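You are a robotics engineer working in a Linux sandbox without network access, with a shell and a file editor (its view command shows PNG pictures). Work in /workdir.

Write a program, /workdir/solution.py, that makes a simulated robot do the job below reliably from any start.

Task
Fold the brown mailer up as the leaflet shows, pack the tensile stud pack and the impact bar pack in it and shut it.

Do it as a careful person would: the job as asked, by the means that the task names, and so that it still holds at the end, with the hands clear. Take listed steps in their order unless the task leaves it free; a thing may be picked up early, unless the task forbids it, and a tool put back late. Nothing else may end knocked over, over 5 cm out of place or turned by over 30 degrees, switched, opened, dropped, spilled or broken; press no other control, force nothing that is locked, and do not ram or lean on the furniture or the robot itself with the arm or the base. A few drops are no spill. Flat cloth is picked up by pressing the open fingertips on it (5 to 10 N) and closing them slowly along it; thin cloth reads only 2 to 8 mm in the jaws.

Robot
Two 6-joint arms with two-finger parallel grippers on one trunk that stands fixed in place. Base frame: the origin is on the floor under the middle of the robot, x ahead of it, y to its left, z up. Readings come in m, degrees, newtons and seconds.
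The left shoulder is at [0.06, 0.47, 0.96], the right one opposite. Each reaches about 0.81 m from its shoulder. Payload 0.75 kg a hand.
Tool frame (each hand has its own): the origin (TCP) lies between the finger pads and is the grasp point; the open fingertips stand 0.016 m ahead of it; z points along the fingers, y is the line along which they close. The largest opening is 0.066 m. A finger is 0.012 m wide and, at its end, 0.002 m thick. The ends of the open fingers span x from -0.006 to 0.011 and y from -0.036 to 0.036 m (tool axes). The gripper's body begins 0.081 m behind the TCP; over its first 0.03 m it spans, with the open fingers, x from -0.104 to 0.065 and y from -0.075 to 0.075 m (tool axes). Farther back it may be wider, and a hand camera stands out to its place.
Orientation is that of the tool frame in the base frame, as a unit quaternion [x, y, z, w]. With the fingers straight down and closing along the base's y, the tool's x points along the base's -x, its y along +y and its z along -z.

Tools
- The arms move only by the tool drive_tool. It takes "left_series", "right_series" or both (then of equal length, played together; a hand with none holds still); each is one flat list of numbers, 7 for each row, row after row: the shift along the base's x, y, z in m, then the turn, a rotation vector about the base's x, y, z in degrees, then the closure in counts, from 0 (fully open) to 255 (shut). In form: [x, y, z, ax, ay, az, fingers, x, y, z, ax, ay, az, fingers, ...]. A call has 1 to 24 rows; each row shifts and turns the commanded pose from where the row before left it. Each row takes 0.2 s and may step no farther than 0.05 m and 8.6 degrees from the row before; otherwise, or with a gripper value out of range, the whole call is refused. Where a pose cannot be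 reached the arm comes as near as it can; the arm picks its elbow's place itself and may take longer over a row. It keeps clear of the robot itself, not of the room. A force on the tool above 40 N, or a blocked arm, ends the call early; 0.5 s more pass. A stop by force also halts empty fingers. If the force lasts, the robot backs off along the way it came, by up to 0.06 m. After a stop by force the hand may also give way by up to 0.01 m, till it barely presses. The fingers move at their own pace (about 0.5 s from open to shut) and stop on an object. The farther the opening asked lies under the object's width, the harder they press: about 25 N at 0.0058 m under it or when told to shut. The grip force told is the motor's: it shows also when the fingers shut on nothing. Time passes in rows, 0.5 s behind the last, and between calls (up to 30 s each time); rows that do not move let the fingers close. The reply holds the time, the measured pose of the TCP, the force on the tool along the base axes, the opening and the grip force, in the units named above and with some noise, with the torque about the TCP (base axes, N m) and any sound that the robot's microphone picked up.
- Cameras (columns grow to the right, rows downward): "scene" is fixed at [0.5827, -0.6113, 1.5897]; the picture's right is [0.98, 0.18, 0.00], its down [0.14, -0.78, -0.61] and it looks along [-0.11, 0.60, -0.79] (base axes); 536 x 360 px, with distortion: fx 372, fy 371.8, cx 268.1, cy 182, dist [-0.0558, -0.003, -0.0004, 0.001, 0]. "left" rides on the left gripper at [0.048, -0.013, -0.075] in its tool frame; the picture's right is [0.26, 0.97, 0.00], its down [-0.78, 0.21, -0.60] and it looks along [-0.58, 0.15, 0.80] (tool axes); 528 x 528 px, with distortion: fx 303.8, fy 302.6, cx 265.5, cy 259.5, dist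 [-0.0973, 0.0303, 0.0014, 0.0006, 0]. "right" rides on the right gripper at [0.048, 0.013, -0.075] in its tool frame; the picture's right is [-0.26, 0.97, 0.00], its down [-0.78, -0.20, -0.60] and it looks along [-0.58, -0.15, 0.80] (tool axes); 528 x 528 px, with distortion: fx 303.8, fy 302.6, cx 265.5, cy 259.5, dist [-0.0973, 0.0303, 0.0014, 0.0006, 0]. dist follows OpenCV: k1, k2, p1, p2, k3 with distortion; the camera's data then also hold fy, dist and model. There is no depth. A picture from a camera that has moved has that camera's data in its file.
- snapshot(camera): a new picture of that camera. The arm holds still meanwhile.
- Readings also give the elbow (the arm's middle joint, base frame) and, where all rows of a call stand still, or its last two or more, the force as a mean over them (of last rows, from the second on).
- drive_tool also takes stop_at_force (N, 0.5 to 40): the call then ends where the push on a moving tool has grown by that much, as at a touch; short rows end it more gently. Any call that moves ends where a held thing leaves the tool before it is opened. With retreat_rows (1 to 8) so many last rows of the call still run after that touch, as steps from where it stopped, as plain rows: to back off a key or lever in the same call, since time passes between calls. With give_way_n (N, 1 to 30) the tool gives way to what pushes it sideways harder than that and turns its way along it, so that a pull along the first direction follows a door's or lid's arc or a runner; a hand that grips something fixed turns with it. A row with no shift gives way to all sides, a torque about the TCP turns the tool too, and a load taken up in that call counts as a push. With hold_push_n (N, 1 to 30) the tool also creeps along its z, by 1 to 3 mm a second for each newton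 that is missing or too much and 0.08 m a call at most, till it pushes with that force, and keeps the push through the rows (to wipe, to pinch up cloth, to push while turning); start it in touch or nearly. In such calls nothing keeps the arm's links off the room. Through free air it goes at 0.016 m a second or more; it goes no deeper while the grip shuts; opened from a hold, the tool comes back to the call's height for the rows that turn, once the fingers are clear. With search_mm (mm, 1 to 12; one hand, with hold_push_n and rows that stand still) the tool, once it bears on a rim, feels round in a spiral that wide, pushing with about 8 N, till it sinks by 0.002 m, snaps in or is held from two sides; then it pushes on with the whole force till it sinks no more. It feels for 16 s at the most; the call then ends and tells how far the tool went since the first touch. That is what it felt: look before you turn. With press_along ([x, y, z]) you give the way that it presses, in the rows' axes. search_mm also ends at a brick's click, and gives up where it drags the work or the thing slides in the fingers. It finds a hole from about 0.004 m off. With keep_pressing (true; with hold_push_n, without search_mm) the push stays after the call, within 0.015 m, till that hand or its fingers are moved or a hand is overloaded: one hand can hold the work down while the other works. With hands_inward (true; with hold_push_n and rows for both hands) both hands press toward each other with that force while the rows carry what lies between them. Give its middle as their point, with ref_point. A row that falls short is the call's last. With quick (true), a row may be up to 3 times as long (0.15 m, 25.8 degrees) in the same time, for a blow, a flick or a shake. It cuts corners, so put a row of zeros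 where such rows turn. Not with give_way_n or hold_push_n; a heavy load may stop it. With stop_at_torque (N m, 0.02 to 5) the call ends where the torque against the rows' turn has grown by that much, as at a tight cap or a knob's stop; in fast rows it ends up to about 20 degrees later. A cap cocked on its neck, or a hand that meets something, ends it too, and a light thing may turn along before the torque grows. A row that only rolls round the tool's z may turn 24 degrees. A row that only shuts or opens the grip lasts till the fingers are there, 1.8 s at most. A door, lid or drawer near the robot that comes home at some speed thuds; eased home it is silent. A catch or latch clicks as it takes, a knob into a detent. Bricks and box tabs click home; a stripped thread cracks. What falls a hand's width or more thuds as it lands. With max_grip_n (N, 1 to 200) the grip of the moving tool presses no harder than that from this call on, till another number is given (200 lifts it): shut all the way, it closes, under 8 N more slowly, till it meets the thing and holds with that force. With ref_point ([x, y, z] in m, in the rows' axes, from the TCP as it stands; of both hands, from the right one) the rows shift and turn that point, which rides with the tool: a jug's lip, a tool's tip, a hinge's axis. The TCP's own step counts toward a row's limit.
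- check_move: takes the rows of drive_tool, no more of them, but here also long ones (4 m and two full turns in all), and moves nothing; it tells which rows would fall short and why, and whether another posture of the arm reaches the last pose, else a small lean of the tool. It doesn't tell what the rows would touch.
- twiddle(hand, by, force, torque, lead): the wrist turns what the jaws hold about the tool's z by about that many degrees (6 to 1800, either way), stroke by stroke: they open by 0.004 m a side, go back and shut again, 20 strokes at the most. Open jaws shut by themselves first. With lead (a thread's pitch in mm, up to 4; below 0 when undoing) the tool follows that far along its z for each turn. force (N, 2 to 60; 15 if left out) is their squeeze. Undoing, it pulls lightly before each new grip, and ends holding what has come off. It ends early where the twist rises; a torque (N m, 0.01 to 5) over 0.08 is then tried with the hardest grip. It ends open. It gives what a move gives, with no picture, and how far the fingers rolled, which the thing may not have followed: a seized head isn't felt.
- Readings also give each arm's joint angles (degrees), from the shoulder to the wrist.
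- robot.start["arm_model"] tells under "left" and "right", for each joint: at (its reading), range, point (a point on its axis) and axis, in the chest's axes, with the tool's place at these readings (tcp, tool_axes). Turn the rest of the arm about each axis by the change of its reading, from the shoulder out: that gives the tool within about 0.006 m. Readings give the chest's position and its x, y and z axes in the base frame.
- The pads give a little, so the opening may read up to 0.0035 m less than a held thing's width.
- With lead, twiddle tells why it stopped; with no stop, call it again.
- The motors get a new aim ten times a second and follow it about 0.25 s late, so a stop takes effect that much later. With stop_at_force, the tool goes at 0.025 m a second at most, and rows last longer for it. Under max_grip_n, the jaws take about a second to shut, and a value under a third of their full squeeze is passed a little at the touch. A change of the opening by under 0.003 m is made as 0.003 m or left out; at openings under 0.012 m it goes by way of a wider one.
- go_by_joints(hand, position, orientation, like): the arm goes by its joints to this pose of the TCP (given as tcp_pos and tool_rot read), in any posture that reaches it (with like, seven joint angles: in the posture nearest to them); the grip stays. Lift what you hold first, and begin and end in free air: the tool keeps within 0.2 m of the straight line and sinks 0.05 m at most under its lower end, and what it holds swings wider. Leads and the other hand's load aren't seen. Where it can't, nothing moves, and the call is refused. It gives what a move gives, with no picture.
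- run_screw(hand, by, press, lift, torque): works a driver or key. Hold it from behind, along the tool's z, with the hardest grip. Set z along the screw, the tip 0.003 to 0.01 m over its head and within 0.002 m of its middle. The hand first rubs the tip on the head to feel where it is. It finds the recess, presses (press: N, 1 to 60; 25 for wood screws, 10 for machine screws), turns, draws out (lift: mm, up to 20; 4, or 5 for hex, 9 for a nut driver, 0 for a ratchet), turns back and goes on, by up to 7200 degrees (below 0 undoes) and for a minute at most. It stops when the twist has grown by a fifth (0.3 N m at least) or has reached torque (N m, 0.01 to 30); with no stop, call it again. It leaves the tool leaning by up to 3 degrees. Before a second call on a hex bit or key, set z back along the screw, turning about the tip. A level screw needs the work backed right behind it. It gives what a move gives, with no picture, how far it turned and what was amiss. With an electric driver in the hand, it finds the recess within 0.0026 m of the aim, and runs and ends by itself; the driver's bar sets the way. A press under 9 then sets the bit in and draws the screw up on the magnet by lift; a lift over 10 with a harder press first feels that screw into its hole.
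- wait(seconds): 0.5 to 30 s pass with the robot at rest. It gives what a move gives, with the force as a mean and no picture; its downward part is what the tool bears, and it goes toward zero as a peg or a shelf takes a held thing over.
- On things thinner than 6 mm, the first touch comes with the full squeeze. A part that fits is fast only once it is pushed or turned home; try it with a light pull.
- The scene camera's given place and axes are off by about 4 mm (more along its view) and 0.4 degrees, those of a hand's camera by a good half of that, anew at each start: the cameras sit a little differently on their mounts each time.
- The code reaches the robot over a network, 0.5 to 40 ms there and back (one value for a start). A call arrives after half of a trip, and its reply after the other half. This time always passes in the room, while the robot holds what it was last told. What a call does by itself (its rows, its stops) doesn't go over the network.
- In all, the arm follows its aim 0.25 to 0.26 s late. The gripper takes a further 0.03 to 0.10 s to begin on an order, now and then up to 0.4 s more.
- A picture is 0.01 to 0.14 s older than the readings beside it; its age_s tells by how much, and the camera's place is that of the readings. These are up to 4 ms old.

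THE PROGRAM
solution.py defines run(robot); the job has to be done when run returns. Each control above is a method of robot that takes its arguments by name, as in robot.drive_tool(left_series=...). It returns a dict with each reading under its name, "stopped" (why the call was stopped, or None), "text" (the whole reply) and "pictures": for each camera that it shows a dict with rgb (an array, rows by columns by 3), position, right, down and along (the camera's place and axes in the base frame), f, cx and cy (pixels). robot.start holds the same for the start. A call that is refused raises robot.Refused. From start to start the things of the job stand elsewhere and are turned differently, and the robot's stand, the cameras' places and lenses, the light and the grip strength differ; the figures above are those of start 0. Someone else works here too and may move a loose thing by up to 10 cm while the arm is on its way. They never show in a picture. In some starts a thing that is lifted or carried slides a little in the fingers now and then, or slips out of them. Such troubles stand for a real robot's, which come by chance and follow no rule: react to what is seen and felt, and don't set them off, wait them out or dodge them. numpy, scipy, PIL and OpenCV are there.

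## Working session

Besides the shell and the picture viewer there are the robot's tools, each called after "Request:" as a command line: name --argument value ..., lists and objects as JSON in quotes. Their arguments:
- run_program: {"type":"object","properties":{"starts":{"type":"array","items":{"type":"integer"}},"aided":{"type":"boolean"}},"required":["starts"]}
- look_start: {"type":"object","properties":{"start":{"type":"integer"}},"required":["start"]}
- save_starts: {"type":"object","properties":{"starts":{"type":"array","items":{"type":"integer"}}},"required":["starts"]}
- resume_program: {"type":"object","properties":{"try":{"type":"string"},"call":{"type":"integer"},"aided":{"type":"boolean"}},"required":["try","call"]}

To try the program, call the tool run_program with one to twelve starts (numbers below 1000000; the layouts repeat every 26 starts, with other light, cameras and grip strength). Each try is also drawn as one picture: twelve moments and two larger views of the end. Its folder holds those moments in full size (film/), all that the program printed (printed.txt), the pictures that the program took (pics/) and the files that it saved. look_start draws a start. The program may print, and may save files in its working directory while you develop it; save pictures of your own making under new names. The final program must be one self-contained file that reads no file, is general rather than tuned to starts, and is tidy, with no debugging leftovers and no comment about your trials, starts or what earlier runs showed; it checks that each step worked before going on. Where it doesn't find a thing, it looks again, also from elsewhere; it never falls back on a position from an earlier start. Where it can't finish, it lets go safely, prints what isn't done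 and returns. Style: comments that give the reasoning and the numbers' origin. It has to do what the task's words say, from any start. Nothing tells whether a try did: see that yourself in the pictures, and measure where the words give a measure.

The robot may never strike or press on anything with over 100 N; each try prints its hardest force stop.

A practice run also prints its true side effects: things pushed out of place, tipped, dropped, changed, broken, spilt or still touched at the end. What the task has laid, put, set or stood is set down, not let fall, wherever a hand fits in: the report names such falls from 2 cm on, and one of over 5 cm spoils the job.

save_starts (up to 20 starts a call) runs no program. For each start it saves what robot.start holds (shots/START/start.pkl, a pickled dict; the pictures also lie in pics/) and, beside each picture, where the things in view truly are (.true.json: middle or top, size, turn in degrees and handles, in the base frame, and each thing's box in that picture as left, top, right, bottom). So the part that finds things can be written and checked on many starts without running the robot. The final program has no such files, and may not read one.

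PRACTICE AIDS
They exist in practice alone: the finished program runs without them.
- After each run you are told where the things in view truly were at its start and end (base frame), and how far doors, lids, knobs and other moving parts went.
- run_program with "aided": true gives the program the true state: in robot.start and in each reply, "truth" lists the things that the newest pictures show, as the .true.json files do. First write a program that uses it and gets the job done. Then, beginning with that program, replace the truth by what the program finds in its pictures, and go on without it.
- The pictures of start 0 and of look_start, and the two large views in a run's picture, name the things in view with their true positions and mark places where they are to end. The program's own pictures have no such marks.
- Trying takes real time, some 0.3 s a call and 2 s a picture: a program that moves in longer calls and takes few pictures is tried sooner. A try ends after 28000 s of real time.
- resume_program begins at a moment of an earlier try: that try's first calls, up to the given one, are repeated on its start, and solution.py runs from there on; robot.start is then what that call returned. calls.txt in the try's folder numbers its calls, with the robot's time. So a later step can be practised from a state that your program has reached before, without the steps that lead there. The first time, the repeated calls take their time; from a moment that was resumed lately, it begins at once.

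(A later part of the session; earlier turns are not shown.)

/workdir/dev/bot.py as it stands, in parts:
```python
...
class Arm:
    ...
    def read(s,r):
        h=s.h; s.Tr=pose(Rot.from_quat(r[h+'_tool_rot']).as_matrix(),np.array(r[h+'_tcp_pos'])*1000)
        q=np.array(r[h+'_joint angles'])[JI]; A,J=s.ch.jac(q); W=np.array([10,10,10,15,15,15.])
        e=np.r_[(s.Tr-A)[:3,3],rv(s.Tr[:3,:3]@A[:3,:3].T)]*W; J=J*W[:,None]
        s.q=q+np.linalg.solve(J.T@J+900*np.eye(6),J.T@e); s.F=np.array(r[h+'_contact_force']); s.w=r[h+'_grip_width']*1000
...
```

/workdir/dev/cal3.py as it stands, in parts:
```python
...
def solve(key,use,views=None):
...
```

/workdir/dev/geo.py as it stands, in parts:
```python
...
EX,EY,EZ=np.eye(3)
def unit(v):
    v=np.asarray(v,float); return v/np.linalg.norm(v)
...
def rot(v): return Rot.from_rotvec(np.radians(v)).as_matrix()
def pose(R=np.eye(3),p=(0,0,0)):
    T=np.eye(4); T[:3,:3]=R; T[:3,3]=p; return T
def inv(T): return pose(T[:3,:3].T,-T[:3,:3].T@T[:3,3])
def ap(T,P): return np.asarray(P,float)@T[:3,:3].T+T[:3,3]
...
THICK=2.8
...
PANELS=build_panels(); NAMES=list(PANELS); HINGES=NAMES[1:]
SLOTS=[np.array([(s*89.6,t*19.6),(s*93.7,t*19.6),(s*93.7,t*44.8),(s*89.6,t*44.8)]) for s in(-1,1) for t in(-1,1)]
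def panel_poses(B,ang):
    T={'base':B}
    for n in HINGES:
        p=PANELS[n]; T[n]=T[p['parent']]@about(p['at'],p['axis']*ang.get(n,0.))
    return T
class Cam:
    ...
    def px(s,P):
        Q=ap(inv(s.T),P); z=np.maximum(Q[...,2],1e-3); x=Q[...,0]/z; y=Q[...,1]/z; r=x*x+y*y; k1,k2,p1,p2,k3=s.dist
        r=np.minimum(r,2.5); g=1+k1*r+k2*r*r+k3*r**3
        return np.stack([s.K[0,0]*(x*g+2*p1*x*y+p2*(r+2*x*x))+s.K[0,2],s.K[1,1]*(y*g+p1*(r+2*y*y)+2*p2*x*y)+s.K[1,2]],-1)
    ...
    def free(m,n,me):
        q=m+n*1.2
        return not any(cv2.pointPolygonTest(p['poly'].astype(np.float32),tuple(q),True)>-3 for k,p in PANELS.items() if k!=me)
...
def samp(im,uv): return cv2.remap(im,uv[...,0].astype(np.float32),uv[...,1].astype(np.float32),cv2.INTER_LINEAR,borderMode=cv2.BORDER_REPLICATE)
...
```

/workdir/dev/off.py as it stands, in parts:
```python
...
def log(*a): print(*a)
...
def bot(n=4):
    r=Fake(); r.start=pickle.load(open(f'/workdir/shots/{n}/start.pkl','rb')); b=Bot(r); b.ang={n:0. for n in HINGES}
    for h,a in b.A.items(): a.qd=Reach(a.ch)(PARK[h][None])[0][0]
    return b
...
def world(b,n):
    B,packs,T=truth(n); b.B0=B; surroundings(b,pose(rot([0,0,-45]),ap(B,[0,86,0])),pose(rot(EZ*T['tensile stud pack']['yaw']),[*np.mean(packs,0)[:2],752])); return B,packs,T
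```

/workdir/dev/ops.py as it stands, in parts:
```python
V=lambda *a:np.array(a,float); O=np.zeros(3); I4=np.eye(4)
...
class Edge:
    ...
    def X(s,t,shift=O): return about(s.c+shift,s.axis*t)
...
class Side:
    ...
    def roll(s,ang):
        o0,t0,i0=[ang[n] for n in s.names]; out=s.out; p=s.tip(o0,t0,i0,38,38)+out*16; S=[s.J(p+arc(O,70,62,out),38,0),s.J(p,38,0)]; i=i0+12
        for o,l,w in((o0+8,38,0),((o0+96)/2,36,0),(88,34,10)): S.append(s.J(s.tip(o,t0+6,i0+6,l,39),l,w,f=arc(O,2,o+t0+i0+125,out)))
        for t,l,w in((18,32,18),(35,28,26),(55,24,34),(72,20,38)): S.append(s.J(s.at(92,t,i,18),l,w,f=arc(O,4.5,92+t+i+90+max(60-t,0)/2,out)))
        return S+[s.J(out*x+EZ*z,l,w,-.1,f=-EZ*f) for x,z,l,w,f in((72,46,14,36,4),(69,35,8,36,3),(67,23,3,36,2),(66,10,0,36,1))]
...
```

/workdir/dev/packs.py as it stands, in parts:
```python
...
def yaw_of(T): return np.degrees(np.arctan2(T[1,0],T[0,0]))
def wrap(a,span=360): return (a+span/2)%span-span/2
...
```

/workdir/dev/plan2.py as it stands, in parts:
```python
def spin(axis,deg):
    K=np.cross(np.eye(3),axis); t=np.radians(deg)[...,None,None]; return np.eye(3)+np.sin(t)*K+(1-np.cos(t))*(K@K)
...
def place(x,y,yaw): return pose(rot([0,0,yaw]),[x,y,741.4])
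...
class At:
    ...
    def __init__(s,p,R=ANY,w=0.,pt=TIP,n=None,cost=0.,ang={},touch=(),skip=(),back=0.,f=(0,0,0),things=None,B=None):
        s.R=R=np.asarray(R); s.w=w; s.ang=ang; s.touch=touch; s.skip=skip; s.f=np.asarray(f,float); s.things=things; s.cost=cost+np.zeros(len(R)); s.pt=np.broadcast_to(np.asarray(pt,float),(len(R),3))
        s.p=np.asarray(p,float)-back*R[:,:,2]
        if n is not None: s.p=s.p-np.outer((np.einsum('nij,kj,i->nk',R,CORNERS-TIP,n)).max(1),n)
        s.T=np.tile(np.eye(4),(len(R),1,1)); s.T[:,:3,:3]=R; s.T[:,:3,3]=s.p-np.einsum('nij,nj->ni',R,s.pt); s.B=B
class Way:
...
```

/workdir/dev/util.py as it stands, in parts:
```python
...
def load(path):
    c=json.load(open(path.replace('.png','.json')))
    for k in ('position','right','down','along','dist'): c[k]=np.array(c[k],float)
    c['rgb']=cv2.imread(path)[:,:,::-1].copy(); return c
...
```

```bash
cd /workdir
cat > dev/see.py <<'E'
def border(poly,step,hole=False):
    """points along a polygon's sides, and their outward normals"""
    poly=np.asarray(poly,float); sg=np.sign(cv2.contourArea(poly.astype(np.float32),True))*(-1 if hole else 1); out=[]
    for a,b in zip(poly,np.roll(poly,-1,0)):
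        t=unit(b-a); k=max(1,round(np.linalg.norm(b-a)/step)); out+=[(*(a+(b-a)*(i+.5)/k),0,sg*t[1],-sg*t[0],0) for i in range(k)]
    return np.array(out)
def blank_outline():
    E=[np.c_[e,np.full(len(e),i)] for i,p in enumerate(PANELS.values()) for e in[border(p['poly'],5)]]+[np.c_[e,np.zeros(len(e))] for p in SLOTS for e in[border(p,5,True)]]; E=np.vstack(E)
    E=E[~((abs(E[:,0])>221)&(abs(abs(E[:,1])-32.5)<15))]; return E[:,:3],E[:,3:6],E[:,6].astype(int)
OUTLINE=blank_outline(); SHEET=np.full((700,700),-1,np.int32)
for i_,p_ in [*enumerate(p['poly'] for p in PANELS.values()),*((-1,p) for p in SLOTS)]: cv2.fillPoly(SHEET,[np.round(p_+350).astype(np.int32)],i_)
def lineage(n): return [] if n=='base' else [n]+lineage(PANELS[n]['parent'])
MOVES=np.array([[h in lineage(n) for h in HINGES] for n in NAMES])
def first_hit(T,eye,D):
    """the nearest panel along each ray, and the multiple of D at which it is met"""
    o=np.einsum('pji,pj->pi',T[:,:3,:3],eye-T[:,:3,3]); d=D@T[:,:3,:3]; t=-o[:,2:]/np.where(abs(d[...,2])<1e-9,1e-9,d[...,2]); uv=np.clip(o[:,None,:2]+t[...,None]*d[...,:2]+350.5,0,699).astype(int)
    t=np.where((t>0)&(SHEET[uv[...,1],uv[...,0]]==np.arange(len(T))[:,None]),t,np.inf); return t.argmin(0),t.min(0)
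JAWS=np.array([[(-9,140),(195,150),(195,215),(50,470),(10,540),(-9,540)],[(365,190),(450,235),(540,270),(540,540),(400,540),(335,235)]])
def jaws_mask(h):
    m=np.ones((528,528),np.uint8); cv2.fillPoly(m,list(JAWS.astype(np.int32)),0); return m if h=='left' else m[:,::-1].copy()
class Shape:
    """a flat rectangle that stands out by its tint, a mix of red, green and blue that is higher inside than outside"""
    hinges=()
    def __init__(s,size,tint,contrast,T=np.eye(4),lift=0.):
        E=border(np.array([(-1,-1),(1,-1),(1,1),(-1,1)])*size[:2]/2,max(2.5,size[1]/20)); s.P=E[:,:3]+EZ*lift; s.N=E[:,3:]; s.T=T; s.tint=np.array(tint,np.float32); s.contrast=contrast; s.ang={}
    def edges(s,cam,only=None): return ap(s.T,s.P),s.N@s.T[:3,:3].T,np.ones(len(s.P),bool),np.zeros((len(s.P),0,3))
class Mailer:
    hinges=HINGES; tint=np.array([1,-.5,-.5],np.float32); contrast=.16
    def __init__(s,T,ang): s.T=T; s.ang=ang
    def edges(s,cam,only=None):
        """the visible panel edges: points, outward directions square to the line of sight, whether they are on the silhouette, and their motion per degree of each hinge"""
        T=np.array(list(panel_poses(s.T,s.ang).values())); P,N,k=OUTLINE; eye=cam.T[:3,3]
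        if only: i=MOVES[k,HINGES.index(only)]; P,N,k=P[i],N[i],k[i]
        R=T[k,:3,:3]; P=np.einsum('nij,nj->ni',R,P)+T[k,:3,3]; N=np.einsum('nij,nj->ni',R,N); up=R[:,:,2]; D=P-eye; far=np.linalg.norm(D,axis=1); out=np.cross(np.cross(N,up),D); out/=np.linalg.norm(out,axis=1)[:,None]+1e-9
        out*=np.sign((out*N).sum(1))[:,None]; gap=np.maximum(3,2.5*far/cam.K[0,0])[:,None]; (a,ta),(c,tc)=first_hit(T,eye,D-out*gap),first_hit(T,eye,D+out*gap); rim=np.isinf(tc)
        alike=abs((T[c,:3,2]*up).sum(1))>.94; ok=(a==k)&np.isfinite(ta)&(rim|(((tc-1)*far>-6)&~(alike&((tc-1)*far<12))))
        P=P+up*np.sign((out*up).sum(1))[:,None]*THICK/2; axis=np.einsum('hij,hj->hi',T[1:,:3,:3],[PANELS[h]['axis'] for h in HINGES]); at=np.array([ap(t,PANELS[h]['at']) for t,h in zip(T[1:],HINGES)])
        return P[ok],out[ok],rim[ok],np.cross(axis,P[ok,None]-at)*np.radians(MOVES[k[ok]][...,None]*1.)
def smooth(cam):
    if not hasattr(cam,'soft'): cam.soft=cv2.GaussianBlur(cam.rgb.astype(np.float32),(0,0),.7)
    return cam.soft
def in_view(cam,P):
    u=cam.px(P); h,w=cam.rgb.shape[:2]; ok=(u>4).all(-1)&(u<(w-5,h-5)).all(-1)&((P-cam.T[:3,3])@cam.T[:3,2]>20)
    if getattr(cam,'free',None) is not None: v=np.clip(u,0,527).astype(int); ok&=cam.free[v[...,1],v[...,0]]>0
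    return ok
def profiles(shape,cam,span,only=None):
    """looks across each edge, span pixels either way: how much like an edge each place is (0 to 1), and how steep"""
    P,N,rim,J=shape.edges(cam,only); ok=in_view(cam,P)
    if len(getattr(cam,'arms',())):
        D=P-cam.T[:3,3]; far=np.linalg.norm(D,axis=1)[:,None]; C=cam.arms[:,:3]-cam.T[:3,3]; t=D@C.T/far; ok&=~((t>0)&(t<far)&((C*C).sum(1)-t*t<cam.arms[:,3]**2)).any(1)
    P,N,rim,J=P[ok],N[ok],rim[ok],J[ok]
    if not len(P): return None
    u=cam.px(P); G=np.stack([cam.px(P+e)-u for e in np.eye(3)],1); along=np.cross(N,shape.T[:3,2] if not shape.hinges else P-cam.T[:3,3]); t=np.einsum('ni,nij->nj',along,G); n=t[:,::-1]*(1,-1)/(np.linalg.norm(t,axis=1)[:,None]+1e-9)
    n*=np.sign(np.einsum('ni,nij,nj->n',N,G,n))[:,None]; o=np.arange(-span-2.5,span+2.51,.5); C=samp(smooth(cam),u[:,None]+o[:,None]*n[:,None]); L=C.mean(2)+8; tint=C@shape.tint; hue=tint/L
    like=np.where(rim[:,None],(hue[:,:-10]-hue[:,10:])/shape.contrast,abs(np.log(L[:,1:-9]/L[:,9:-1]))/.2*(np.minimum(hue[:,:-10],hue[:,10:])>.08))
    steep=np.where(rim[:,None],tint[:,4:-6]-tint[:,6:-4],abs(L[:,4:-6]-L[:,6:-4]))/np.maximum(L[:,:-10],L[:,10:])
    return dict(P=P,u=u,n=n,g=np.einsum('nij,nj->ni',G,n),J=J,rim=rim,o=o[5:-5],like=np.clip(like,0,1),steep=steep)
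def matches(shape,cam,span):
    m=profiles(shape,cam,span)
    if m is None: return None
    g=m['steep']*(m['like']>.5); k=(g*(1-.5*(m['o']/span)**2)).argmax(1); i=np.arange(len(k)); j=np.clip(k,1,g.shape[1]-2); a,b,c=(m['steep'][i,j+d] for d in(-1,0,1))
    m['d']=m['o'][j]+.5*np.clip((a-c)/(2*(a-2*b+c)-1e-9),-1,1); m['ok']=g[i,k]>0; return m
def refine(shape,cams,sigma,spans,loose={}):
    """moves the shape (sigma: spread of x, y, z and the three turns) and its hinges (loose) onto the edges in the pictures; returns the share of edges met"""
    S=np.r_[sigma,[loose.get(h,1e-3) for h in shape.hinges]]+1e-3; x=np.zeros(len(S)); M=[]
    for span in spans:
        M=[m for m in(matches(shape,c,span) for c in cams) if m]
        if not M: return 0.
        get=lambda k:np.concatenate([m[k] for m in M]); g,d,ok=get('g'),get('d'),get('ok'); w0=ok*np.where(get('rim'),1,.4)/max(1,span/4)**2/4
        J=np.c_[g,np.radians(np.cross(get('P')-shape.T[:3,3],g)),np.einsum('nhi,ni->nh',get('J'),g)]; dx=np.zeros(len(S))
        for k in range(6):
            w=w0/(1+((d-J@dx)/max(.6,span/(2+k)))**2); H=(J.T*w)@J+np.diag(S**-2); dx=np.linalg.solve(H,(J.T*w)@d-x/S**2)
        x+=dx; shape.T=pose(rot(dx[3:6])@shape.T[:3,:3],shape.T[:3,3]+dx[:3]); shape.ang.update({h:shape.ang[h]+v for h,v in zip(shape.hinges,dx[6:])})
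    e=d-J@dx; shape.met=ok&(abs(e)<1.5); shape.M=M; shape.spread=np.sqrt(np.diag(np.linalg.inv(H))); rim=get('rim'); shape.count=(shape.met&rim).sum(); return shape.count/max(rim.sum(),20)
def support(shape,cams,only=None,span=1.):
    M=[m for m in(profiles(shape,c,span,only) for c in cams) if m]
    return sum((np.minimum(m['like'],np.clip(m['steep']/np.where(m['rim'],.035,.04)[:,None],0,1)).max(1)-.4).sum() for m in M)
def scan(shape,cams,hinge,lo,hi,step=2.,spread=25.):
    """tries a hinge through a range of angles and keeps the one that the pictures bear out best"""
    t0=shape.ang[hinge]; A=np.arange(lo,hi+.1,step); S=[]
    for t in A: shape.ang[hinge]=t; S.append(support(shape,cams,hinge)-((t-t0)/spread)**2)
    shape.ang[hinge]=A[np.argmax(S)]; return max(S)
def search(shape,cam,X,margin,most=160):
    """tries the shape at each row (x, y, yaw) of X; its silhouette is taken as the camera sees it now"""
    P,N,rim,_=shape.edges(cam); i=np.where(rim)[0]; i=i[np.linspace(0,len(i)-1,min(most,len(i))).astype(int)]; Q=ap(inv(shape.T),np.stack([P[i]-N[i]*margin,P[i]+N[i]*margin])); im=smooth(cam); hue=im@shape.tint/(im.mean(2)+8); S=[]
    for x in np.array_split(X,len(X)//1500+1):
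        W=Q.reshape(-1,3)@np.swapaxes(spin(EZ,x[:,2]),1,2)+np.c_[x[:,:2],np.full(len(x),shape.T[2,3])][:,None]; v=samp(hue,cam.px(W)).reshape(len(x),2,-1)
        S.append(np.clip((v[:,0]-v[:,1])/shape.contrast,-.5,1).mean(1))
    S=np.concatenate(S); x=X[S.argmax()]; shape.T=pose(rot(EZ*x[2]),(*x[:2],shape.T[2,3])); return S.max()
def grid(*R): return np.stack(np.meshgrid(*[np.arange(*r) for r in R]),-1).reshape(-1,len(R)).astype(float)
def flat(xy,yaw=3.): return (xy,xy,0,0,0,yaw)
E
cat > /tmp/t3.py <<'E'
exec(open('/workdir/dev/off.py').read()); exec(open('/workdir/dev/see.py').read())
for n in map(int,sys.argv[1:]):
    st=pickle.load(open(f'/workdir/shots/{n}/start.pkl','rb')); c=Cam(st['pictures']['scene']); b=bot(n); B,packs,T=world(b,n); t=time.time(); o=[n]
    def err(S,X,sym=360): return '%.0f,%.0f,%.1f'%(*(S.T-X)[:2,3],wrap(yaw_of(S.T)-yaw_of(X),sym))
    mat=Shape(V(400,400),(-.5,1,-.5),.12,pose(p=(0,0,740))); s=search(mat,c,grid((250,600,10),(0,450,10),(-90,0,3)),9,80); q=refine(mat,[c],flat(20),(4,3,2)); o+=['mat %.2f %.2f'%(s,q),err(mat,b.mat,90)]
    M=Mailer(place(330,100,-45),{h:0. for h in HINGES}); s=search(M,c,grid((200,460,11),(-30,300,11),(-110,30,4)),9); q=refine(M,[c],flat(20),(5,3,2,2)); o+=['box %.2f %.2f'%(s,q),err(M,B)]
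    bd=Shape(V(150,200),(1,-.5,-.5),.16,pose(p=(0,0,748))); X=grid((400,780,9),(-360,120,9),(0,180,6)); s=search(bd,c,X[ap(inv(mat.T),X*[1,1,0])[:,0]>220],8,60); q=refine(bd,[c],flat(20),(4,3,2)); o+=['board %.2f %.2f'%(s,q),err(bd,b.board,180)]
    for k,sz,tint in(('tensile stud pack',V(92,33),(1,-1,0)),('impact bar pack',V(51,39),(1,0,-1))):
        p=Shape(sz,tint,.3,pose(p=(0,0,756.5)),8.5); x,y=bd.T[:2,3]; s=search(p,c,grid((x-100,x+100,4),(y-100,y+100,4),(0,180,6)),4,36); q=refine(p,[c],flat(10),(2,2)); o+=[k[0]+' %.2f %.2f'%(s,q),err(p,pose(rot(EZ*T[k]['yaw']),np.array(T[k]['centre'])*1000),180)]
    print(*o,'%.0fs'%(time.time()-t),flush=True)
E
export OMP_NUM_THREADS=1; (python /tmp/t3.py $(seq 0 19) > /tmp/a.txt &  python /tmp/t3.py $(seq 20 39) > /tmp/b.txt; wait); cat /tmp/a.txt /tmp/b.txt
```

```text
0 mat 0.68 0.59 -0,4,-0.2 box 0.91 0.93 -2,6,-0.1 board 1.00 1.00 -1,2,0.5 t 0.62 0.61 -2,1,1.7 i 0.71 0.72 -52,25,86.3 1s
1 mat 0.52 0.49 -16,23,0.1 box 0.92 0.93 -2,3,0.2 board 0.95 0.94 2,-3,0.1 t 0.66 0.55 1,-4,0.1 i 0.74 0.79 -100,-102,-5.7 1s
2 mat 0.52 0.54 -30,47,0.0 box 0.97 0.97 -5,3,-0.2 board 0.92 0.94 -4,-0,-0.1 t 0.60 0.75 -17,-44,-0.1 i 0.72 0.60 -119,-78,0.0 1s
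3 mat 0.51 0.49 -26,18,0.5 box 0.96 0.98 -9,8,-0.2 board 0.94 0.94 -5,4,1.1 t 0.61 0.85 -40,-15,1.5 i 0.64 0.60 -121,-68,3.2 1s
4 mat 0.53 0.56 -39,40,-0.2 box 1.00 1.00 5,6,0.1 board 0.76 0.79 4,-6,0.0 t 0.57 0.63 -14,-48,-0.5 i 0.63 0.69 -16,-52,9.7 1s
5 mat 0.51 0.50 -13,12,-0.3 box 0.93 0.94 -4,17,0.2 board 0.91 0.96 -1,6,-0.2 t 0.54 0.74 42,-13,0.6 i 0.64 0.79 140,20,0.9 1s
6 mat 0.49 0.46 -34,40,0.8 box 0.98 0.99 -7,-6,0.3 board 0.90 0.94 -5,-8,1.4 t 0.53 0.86 38,-18,1.6 i 0.63 0.74 129,-51,2.6 1s
7 mat 0.61 0.61 24,13,-0.1 box 0.85 0.86 -4,11,-0.0 board 0.96 0.99 0,4,-0.2 t 0.74 0.63 2,4,-1.0 i 0.74 0.76 -53,6,88.0 1s
8 mat 0.57 0.55 32,-25,0.3 box 0.90 0.90 -7,12,-0.1 board 0.94 0.90 -5,1,-0.1 t 0.51 0.66 -6,-76,-89.6 i 0.60 0.61 -122,-70,79.8 1s
9 mat 0.63 0.60 38,19,0.1 box 0.96 0.99 -9,12,0.1 board 0.99 1.00 -5,8,0.4 t 0.60 0.60 -6,6,0.4 i 0.62 0.57 -59,-13,-11.5 1s
10 mat 0.52 0.47 35,10,-0.1 box 0.77 0.73 -3,5,0.1 board 0.94 1.00 -5,2,0.1 t 0.47 0.61 -52,-20,7.0 i 0.55 0.42 -50,26,0.8 1s
11 mat 0.57 0.47 -44,83,0.3 box 0.97 0.99 -2,-1,0.7 board 0.92 0.94 1,-4,0.7 t 0.53 0.71 28,23,-2.2 i 0.60 0.61 -3,-75,-2.4 1s
12 mat 0.60 0.49 19,-1,0.3 box 0.75 0.77 -4,-17,0.6 board 0.96 0.99 -5,-14,0.7 t 0.56 0.85 36,-14,-0.5 i 0.61 0.57 103,-112,-6.4 1s
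13 mat 0.39 0.38 -42,43,0.1 box 0.91 0.94 -5,-2,-0.2 board 1.00 1.00 -3,-5,-0.1 t 0.67 0.61 -5,0,-1.0 i 0.62 0.51 62,-15,89.4 1s
14 mat 0.46 0.47 -34,54,0.2 box 0.97 0.99 -22,24,0.5 board 0.94 0.93 -13,17,0.3 t 0.46 0.37 2,-27,-0.1 i 0.61 0.53 49,-0,-5.0 1s
15 mat 0.61 0.55 14,-12,-0.3 box 0.95 0.93 -2,5,-0.0 board 0.96 1.00 -1,-1,-0.4 t 0.63 0.61 1,-0,1.1 i 0.62 0.50 47,22,1.5 1s
16 mat 0.53 0.56 8,39,-0.0 box 0.81 0.84 3,5,-0.6 board 0.87 0.71 10,-7,0.4 t 0.70 0.85 -23,-35,-1.2 i 0.73 0.72 -103,-88,2.8 1s
17 mat 0.49 0.49 -20,58,-0.1 box 0.94 0.95 -1,-7,-0.3 board 0.92 0.94 -2,-10,-0.4 t 0.49 0.84 38,-24,0.5 i 0.58 0.62 126,-63,1.7 1s
18 mat 0.38 0.46 -23,-30,1.0 box 0.83 0.82 4,-32,1.5 board 0.79 0.90 9,-31,0.1 t 0.52 0.51 -18,-96,-88.7 i 0.60 0.78 66,-22,79.2 1s
19 mat 0.52 0.54 33,-29,-0.1 box 0.87 0.87 2,-15,0.1 board 0.88 1.00 1,-16,0.4 t 0.54 0.74 10,-64,-1.0 i 0.68 0.71 78,-146,3.7 1s
20 mat 0.63 0.64 34,1,0.4 box 0.86 0.88 -8,13,0.9 board 0.92 0.71 -1,6,0.4 t 0.75 0.88 -3,9,1.1 i 0.69 0.51 -4,8,0.9 1s
21 mat 0.53 0.55 -58,62,-0.1 box 0.95 0.97 -9,19,-0.1 board 0.94 1.00 -5,11,0.1 t 0.59 0.52 -9,13,-0.8 i 0.68 0.74 114,-72,3.6 1s
22 mat 0.59 0.45 29,5,0.3 box 0.95 0.96 4,-16,-0.5 board 0.91 0.93 1,-19,-0.4 t 0.52 0.48 -128,-52,-0.0 i 0.59 0.56 129,-67,-84.7 1s
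23 mat 0.60 0.59 46,4,-0.0 box 0.94 0.95 14,11,-0.7 board 0.96 1.00 13,5,-0.9 t 0.53 0.65 54,-25,1.5 i 0.59 0.57 -28,23,-7.8 1s
24 mat 0.53 0.44 26,-26,0.3 box 0.86 0.90 13,-9,0.3 board 0.90 0.94 14,-9,-0.1 t 0.59 0.76 -58,-128,-2.7 i 0.66 0.56 -32,-30,-3.5 1s
25 mat 0.63 0.60 -15,62,-0.6 box 0.94 0.96 4,0,-0.7 board 0.91 0.94 3,-4,-0.3 t 0.58 0.74 -22,-33,2.3 i 0.62 0.54 -118,-68,-2.7 1s
26 mat 0.66 0.68 -7,3,-0.3 box 0.96 0.98 -10,6,-0.1 board 0.93 1.00 -8,0,0.7 t 0.52 0.74 -10,-47,0.9 i 0.66 0.71 -70,-136,-4.4 1s
27 mat 0.47 0.40 -16,11,0.2 box 0.91 0.90 3,-8,0.4 board 1.00 1.00 3,-7,-0.1 t 0.62 0.74 -17,-44,-0.0 i 0.73 0.81 -97,-107,-5.8 1s
28 mat 0.48 0.55 -27,52,0.3 box 0.93 0.98 -5,5,0.1 board 0.87 1.00 -2,1,-0.1 t 0.54 0.74 -30,-39,-0.2 i 0.66 0.82 -126,-80,-5.6 1s
29 mat 0.49 0.49 -29,20,0.1 box 0.99 1.00 -14,9,-0.2 board 0.94 0.96 -10,4,0.1 t 0.55 0.74 -36,-32,1.4 i 0.65 0.65 -133,-67,2.9 1s
30 mat 0.54 0.41 -33,31,-1.0 box 0.99 0.96 5,1,0.1 board 0.79 0.86 3,-3,-0.0 t 0.64 0.59 -15,-48,-0.6 i 0.62 0.61 -52,-34,3.9 1s
31 mat 0.52 0.44 -13,1,0.3 box 0.78 0.79 -2,5,0.6 board 0.95 1.00 0,3,0.4 t 0.56 0.71 37,-8,0.2 i 0.65 0.56 -28,-57,-89.0 1s
32 mat 0.46 0.46 -30,57,-0.1 box 0.96 0.99 -1,12,-0.2 board 0.89 0.94 -3,7,0.7 t 0.59 0.86 35,-9,1.4 i 0.68 0.65 129,-44,3.0 1s
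33 mat 0.57 0.60 15,12,0.5 box 0.85 0.88 -12,11,0.4 board 0.86 0.91 -7,4,0.1 t 0.42 0.77 -18,-53,-6.9 i 0.68 0.78 45,24,-86.1 1s
34 mat 0.45 0.35 33,-37,0.2 box 0.71 0.68 -6,-3,-0.3 board 0.91 0.94 -7,-5,0.1 t 0.58 0.77 -43,9,1.1 i 0.60 0.53 -136,-67,6.0 1s
35 mat 0.64 0.54 44,16,0.0 box 0.95 0.97 -0,8,0.1 board 1.00 1.00 1,6,0.4 t 0.57 0.57 -0,4,0.4 i 0.61 0.53 -53,-13,0.1 1s
36 mat 0.58 0.53 41,10,0.4 box 0.84 0.86 1,2,0.5 board 0.86 0.74 1,-5,0.4 t 0.61 0.63 3,-2,0.6 i 0.53 0.57 6,-74,0.8 1s
37 mat 0.57 0.55 -34,83,0.1 box 0.94 0.96 7,1,0.4 board 0.98 1.00 7,-2,0.4 t 0.62 0.84 35,29,1.5 i 0.65 0.50 116,80,-2.9 1s
38 mat 0.55 0.57 22,63,0.2 box 0.83 0.63 -15,30,1.9 board 0.71 0.66 -4,12,1.0 t 0.64 0.84 39,9,0.5 i 0.70 0.60 136,0,4.9 1s
39 mat 0.39 0.40 -37,53,-0.0 box 0.86 0.92 1,0,-0.2 board 0.99 0.97 4,-6,-0.1 t 0.67 0.68 2,-2,-1.6 i 0.70 0.60 3,-7,-1.0 1s
```

```bash
cd /workdir; ls; wc dev/*.py | tail -80; cat b.sh
```

```text
b.sh
crop.sh
dev
last.sh
mont.py
pics
runs
shots
solution.py
start0
sum.sh
view
   173    693  11145 dev/bot.py
    22     77   1266 dev/cal1.py
    38    146   2357 dev/cal2.py
    29    110   1992 dev/cal3.py
    21     65   1447 dev/col.py
    56    207   2850 dev/dry.py
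    20     59   1572 dev/e1.py
    16     62   1067 dev/e10.py
    23     66   1454 dev/e11.py
    25     67   1467 dev/e12.py
    25     77   1775 dev/e13.py
    34    104   2374 dev/e14.py
    26     81   1938 dev/e15.py
    12     35    752 dev/e16.py
    15     49   1278 dev/e17.py
    11     28    696 dev/e18.py
     5     19    410 dev/e19.py
    14     33    818 dev/e2.py
     3      7    145 dev/e20.py
    15     59   1131 dev/e21.py
    14     61   1510 dev/e22.py
     3      7    140 dev/e23.py
    13     55   1176 dev/e24.py
     5     18    385 dev/e25.py
     7     24    466 dev/e26.py
    14     48    805 dev/e3.py
     5     29    457 dev/e30.py
     8     26    578 dev/e31.py
    15     54   1306 dev/e32.py
    10     42    981 dev/e33.py
     5     18    277 dev/e34.py
    14     61   1302 dev/e35.py
     9     50    916 dev/e36.py
    10     39    915 dev/e37.py
    11     39    774 dev/e38.py
     3     10    188 dev/e39.py
    14     52   1076 dev/e4.py
     9     33    591 dev/e40.py
    12     51   1024 dev/e41.py
    17     71   1534 dev/e42.py
    13     57   1286 dev/e43.py
     5     23    509 dev/e44.py
    17     94   2140 dev/e45.py
     2      5     54 dev/e46.py
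    14     57   1175 dev/e47.py
    17     73   1426 dev/e48.py
    11     40    717 dev/e5.py
    12     39   1025 dev/e6.py
    17     57   1276 dev/e7.py
    22     78   1661 dev/e8.py
    30    139   1809 dev/e9.py
   129    357   7819 dev/geo.py
    13     36    839 dev/handview.py
    21     69   1654 dev/id1.py
     9     22    561 dev/id2.py
    18     85   1254 dev/id3.py
    23    103   1703 dev/id4.py
    28     93   1752 dev/id5.py
    77    315   6255 dev/job.py
    42    147   2269 dev/lib0.py
    14     36    801 dev/maps.py
    15     50    951 dev/maps2.py
    31    112   2321 dev/maps3.py
    19     87   1285 dev/off.py
   253   1237  20277 dev/ops.py
    63    152   3766 dev/outline.py
    74    423   6248 dev/packs.py
    69    291   4853 dev/plan.py
   131    590  10129 dev/plan2.py
   135    644  10937 dev/prim.py
    91    531   8328 dev/see.py
    37    139   2942 dev/stage.py
    10     27    546 dev/util.py
  2243   9040 164903 total
cd /workdir/dev; cat geo.py bot.py plan2.py ops.py packs.py stage.py job.py $1.py > /workdir/solution.py
```

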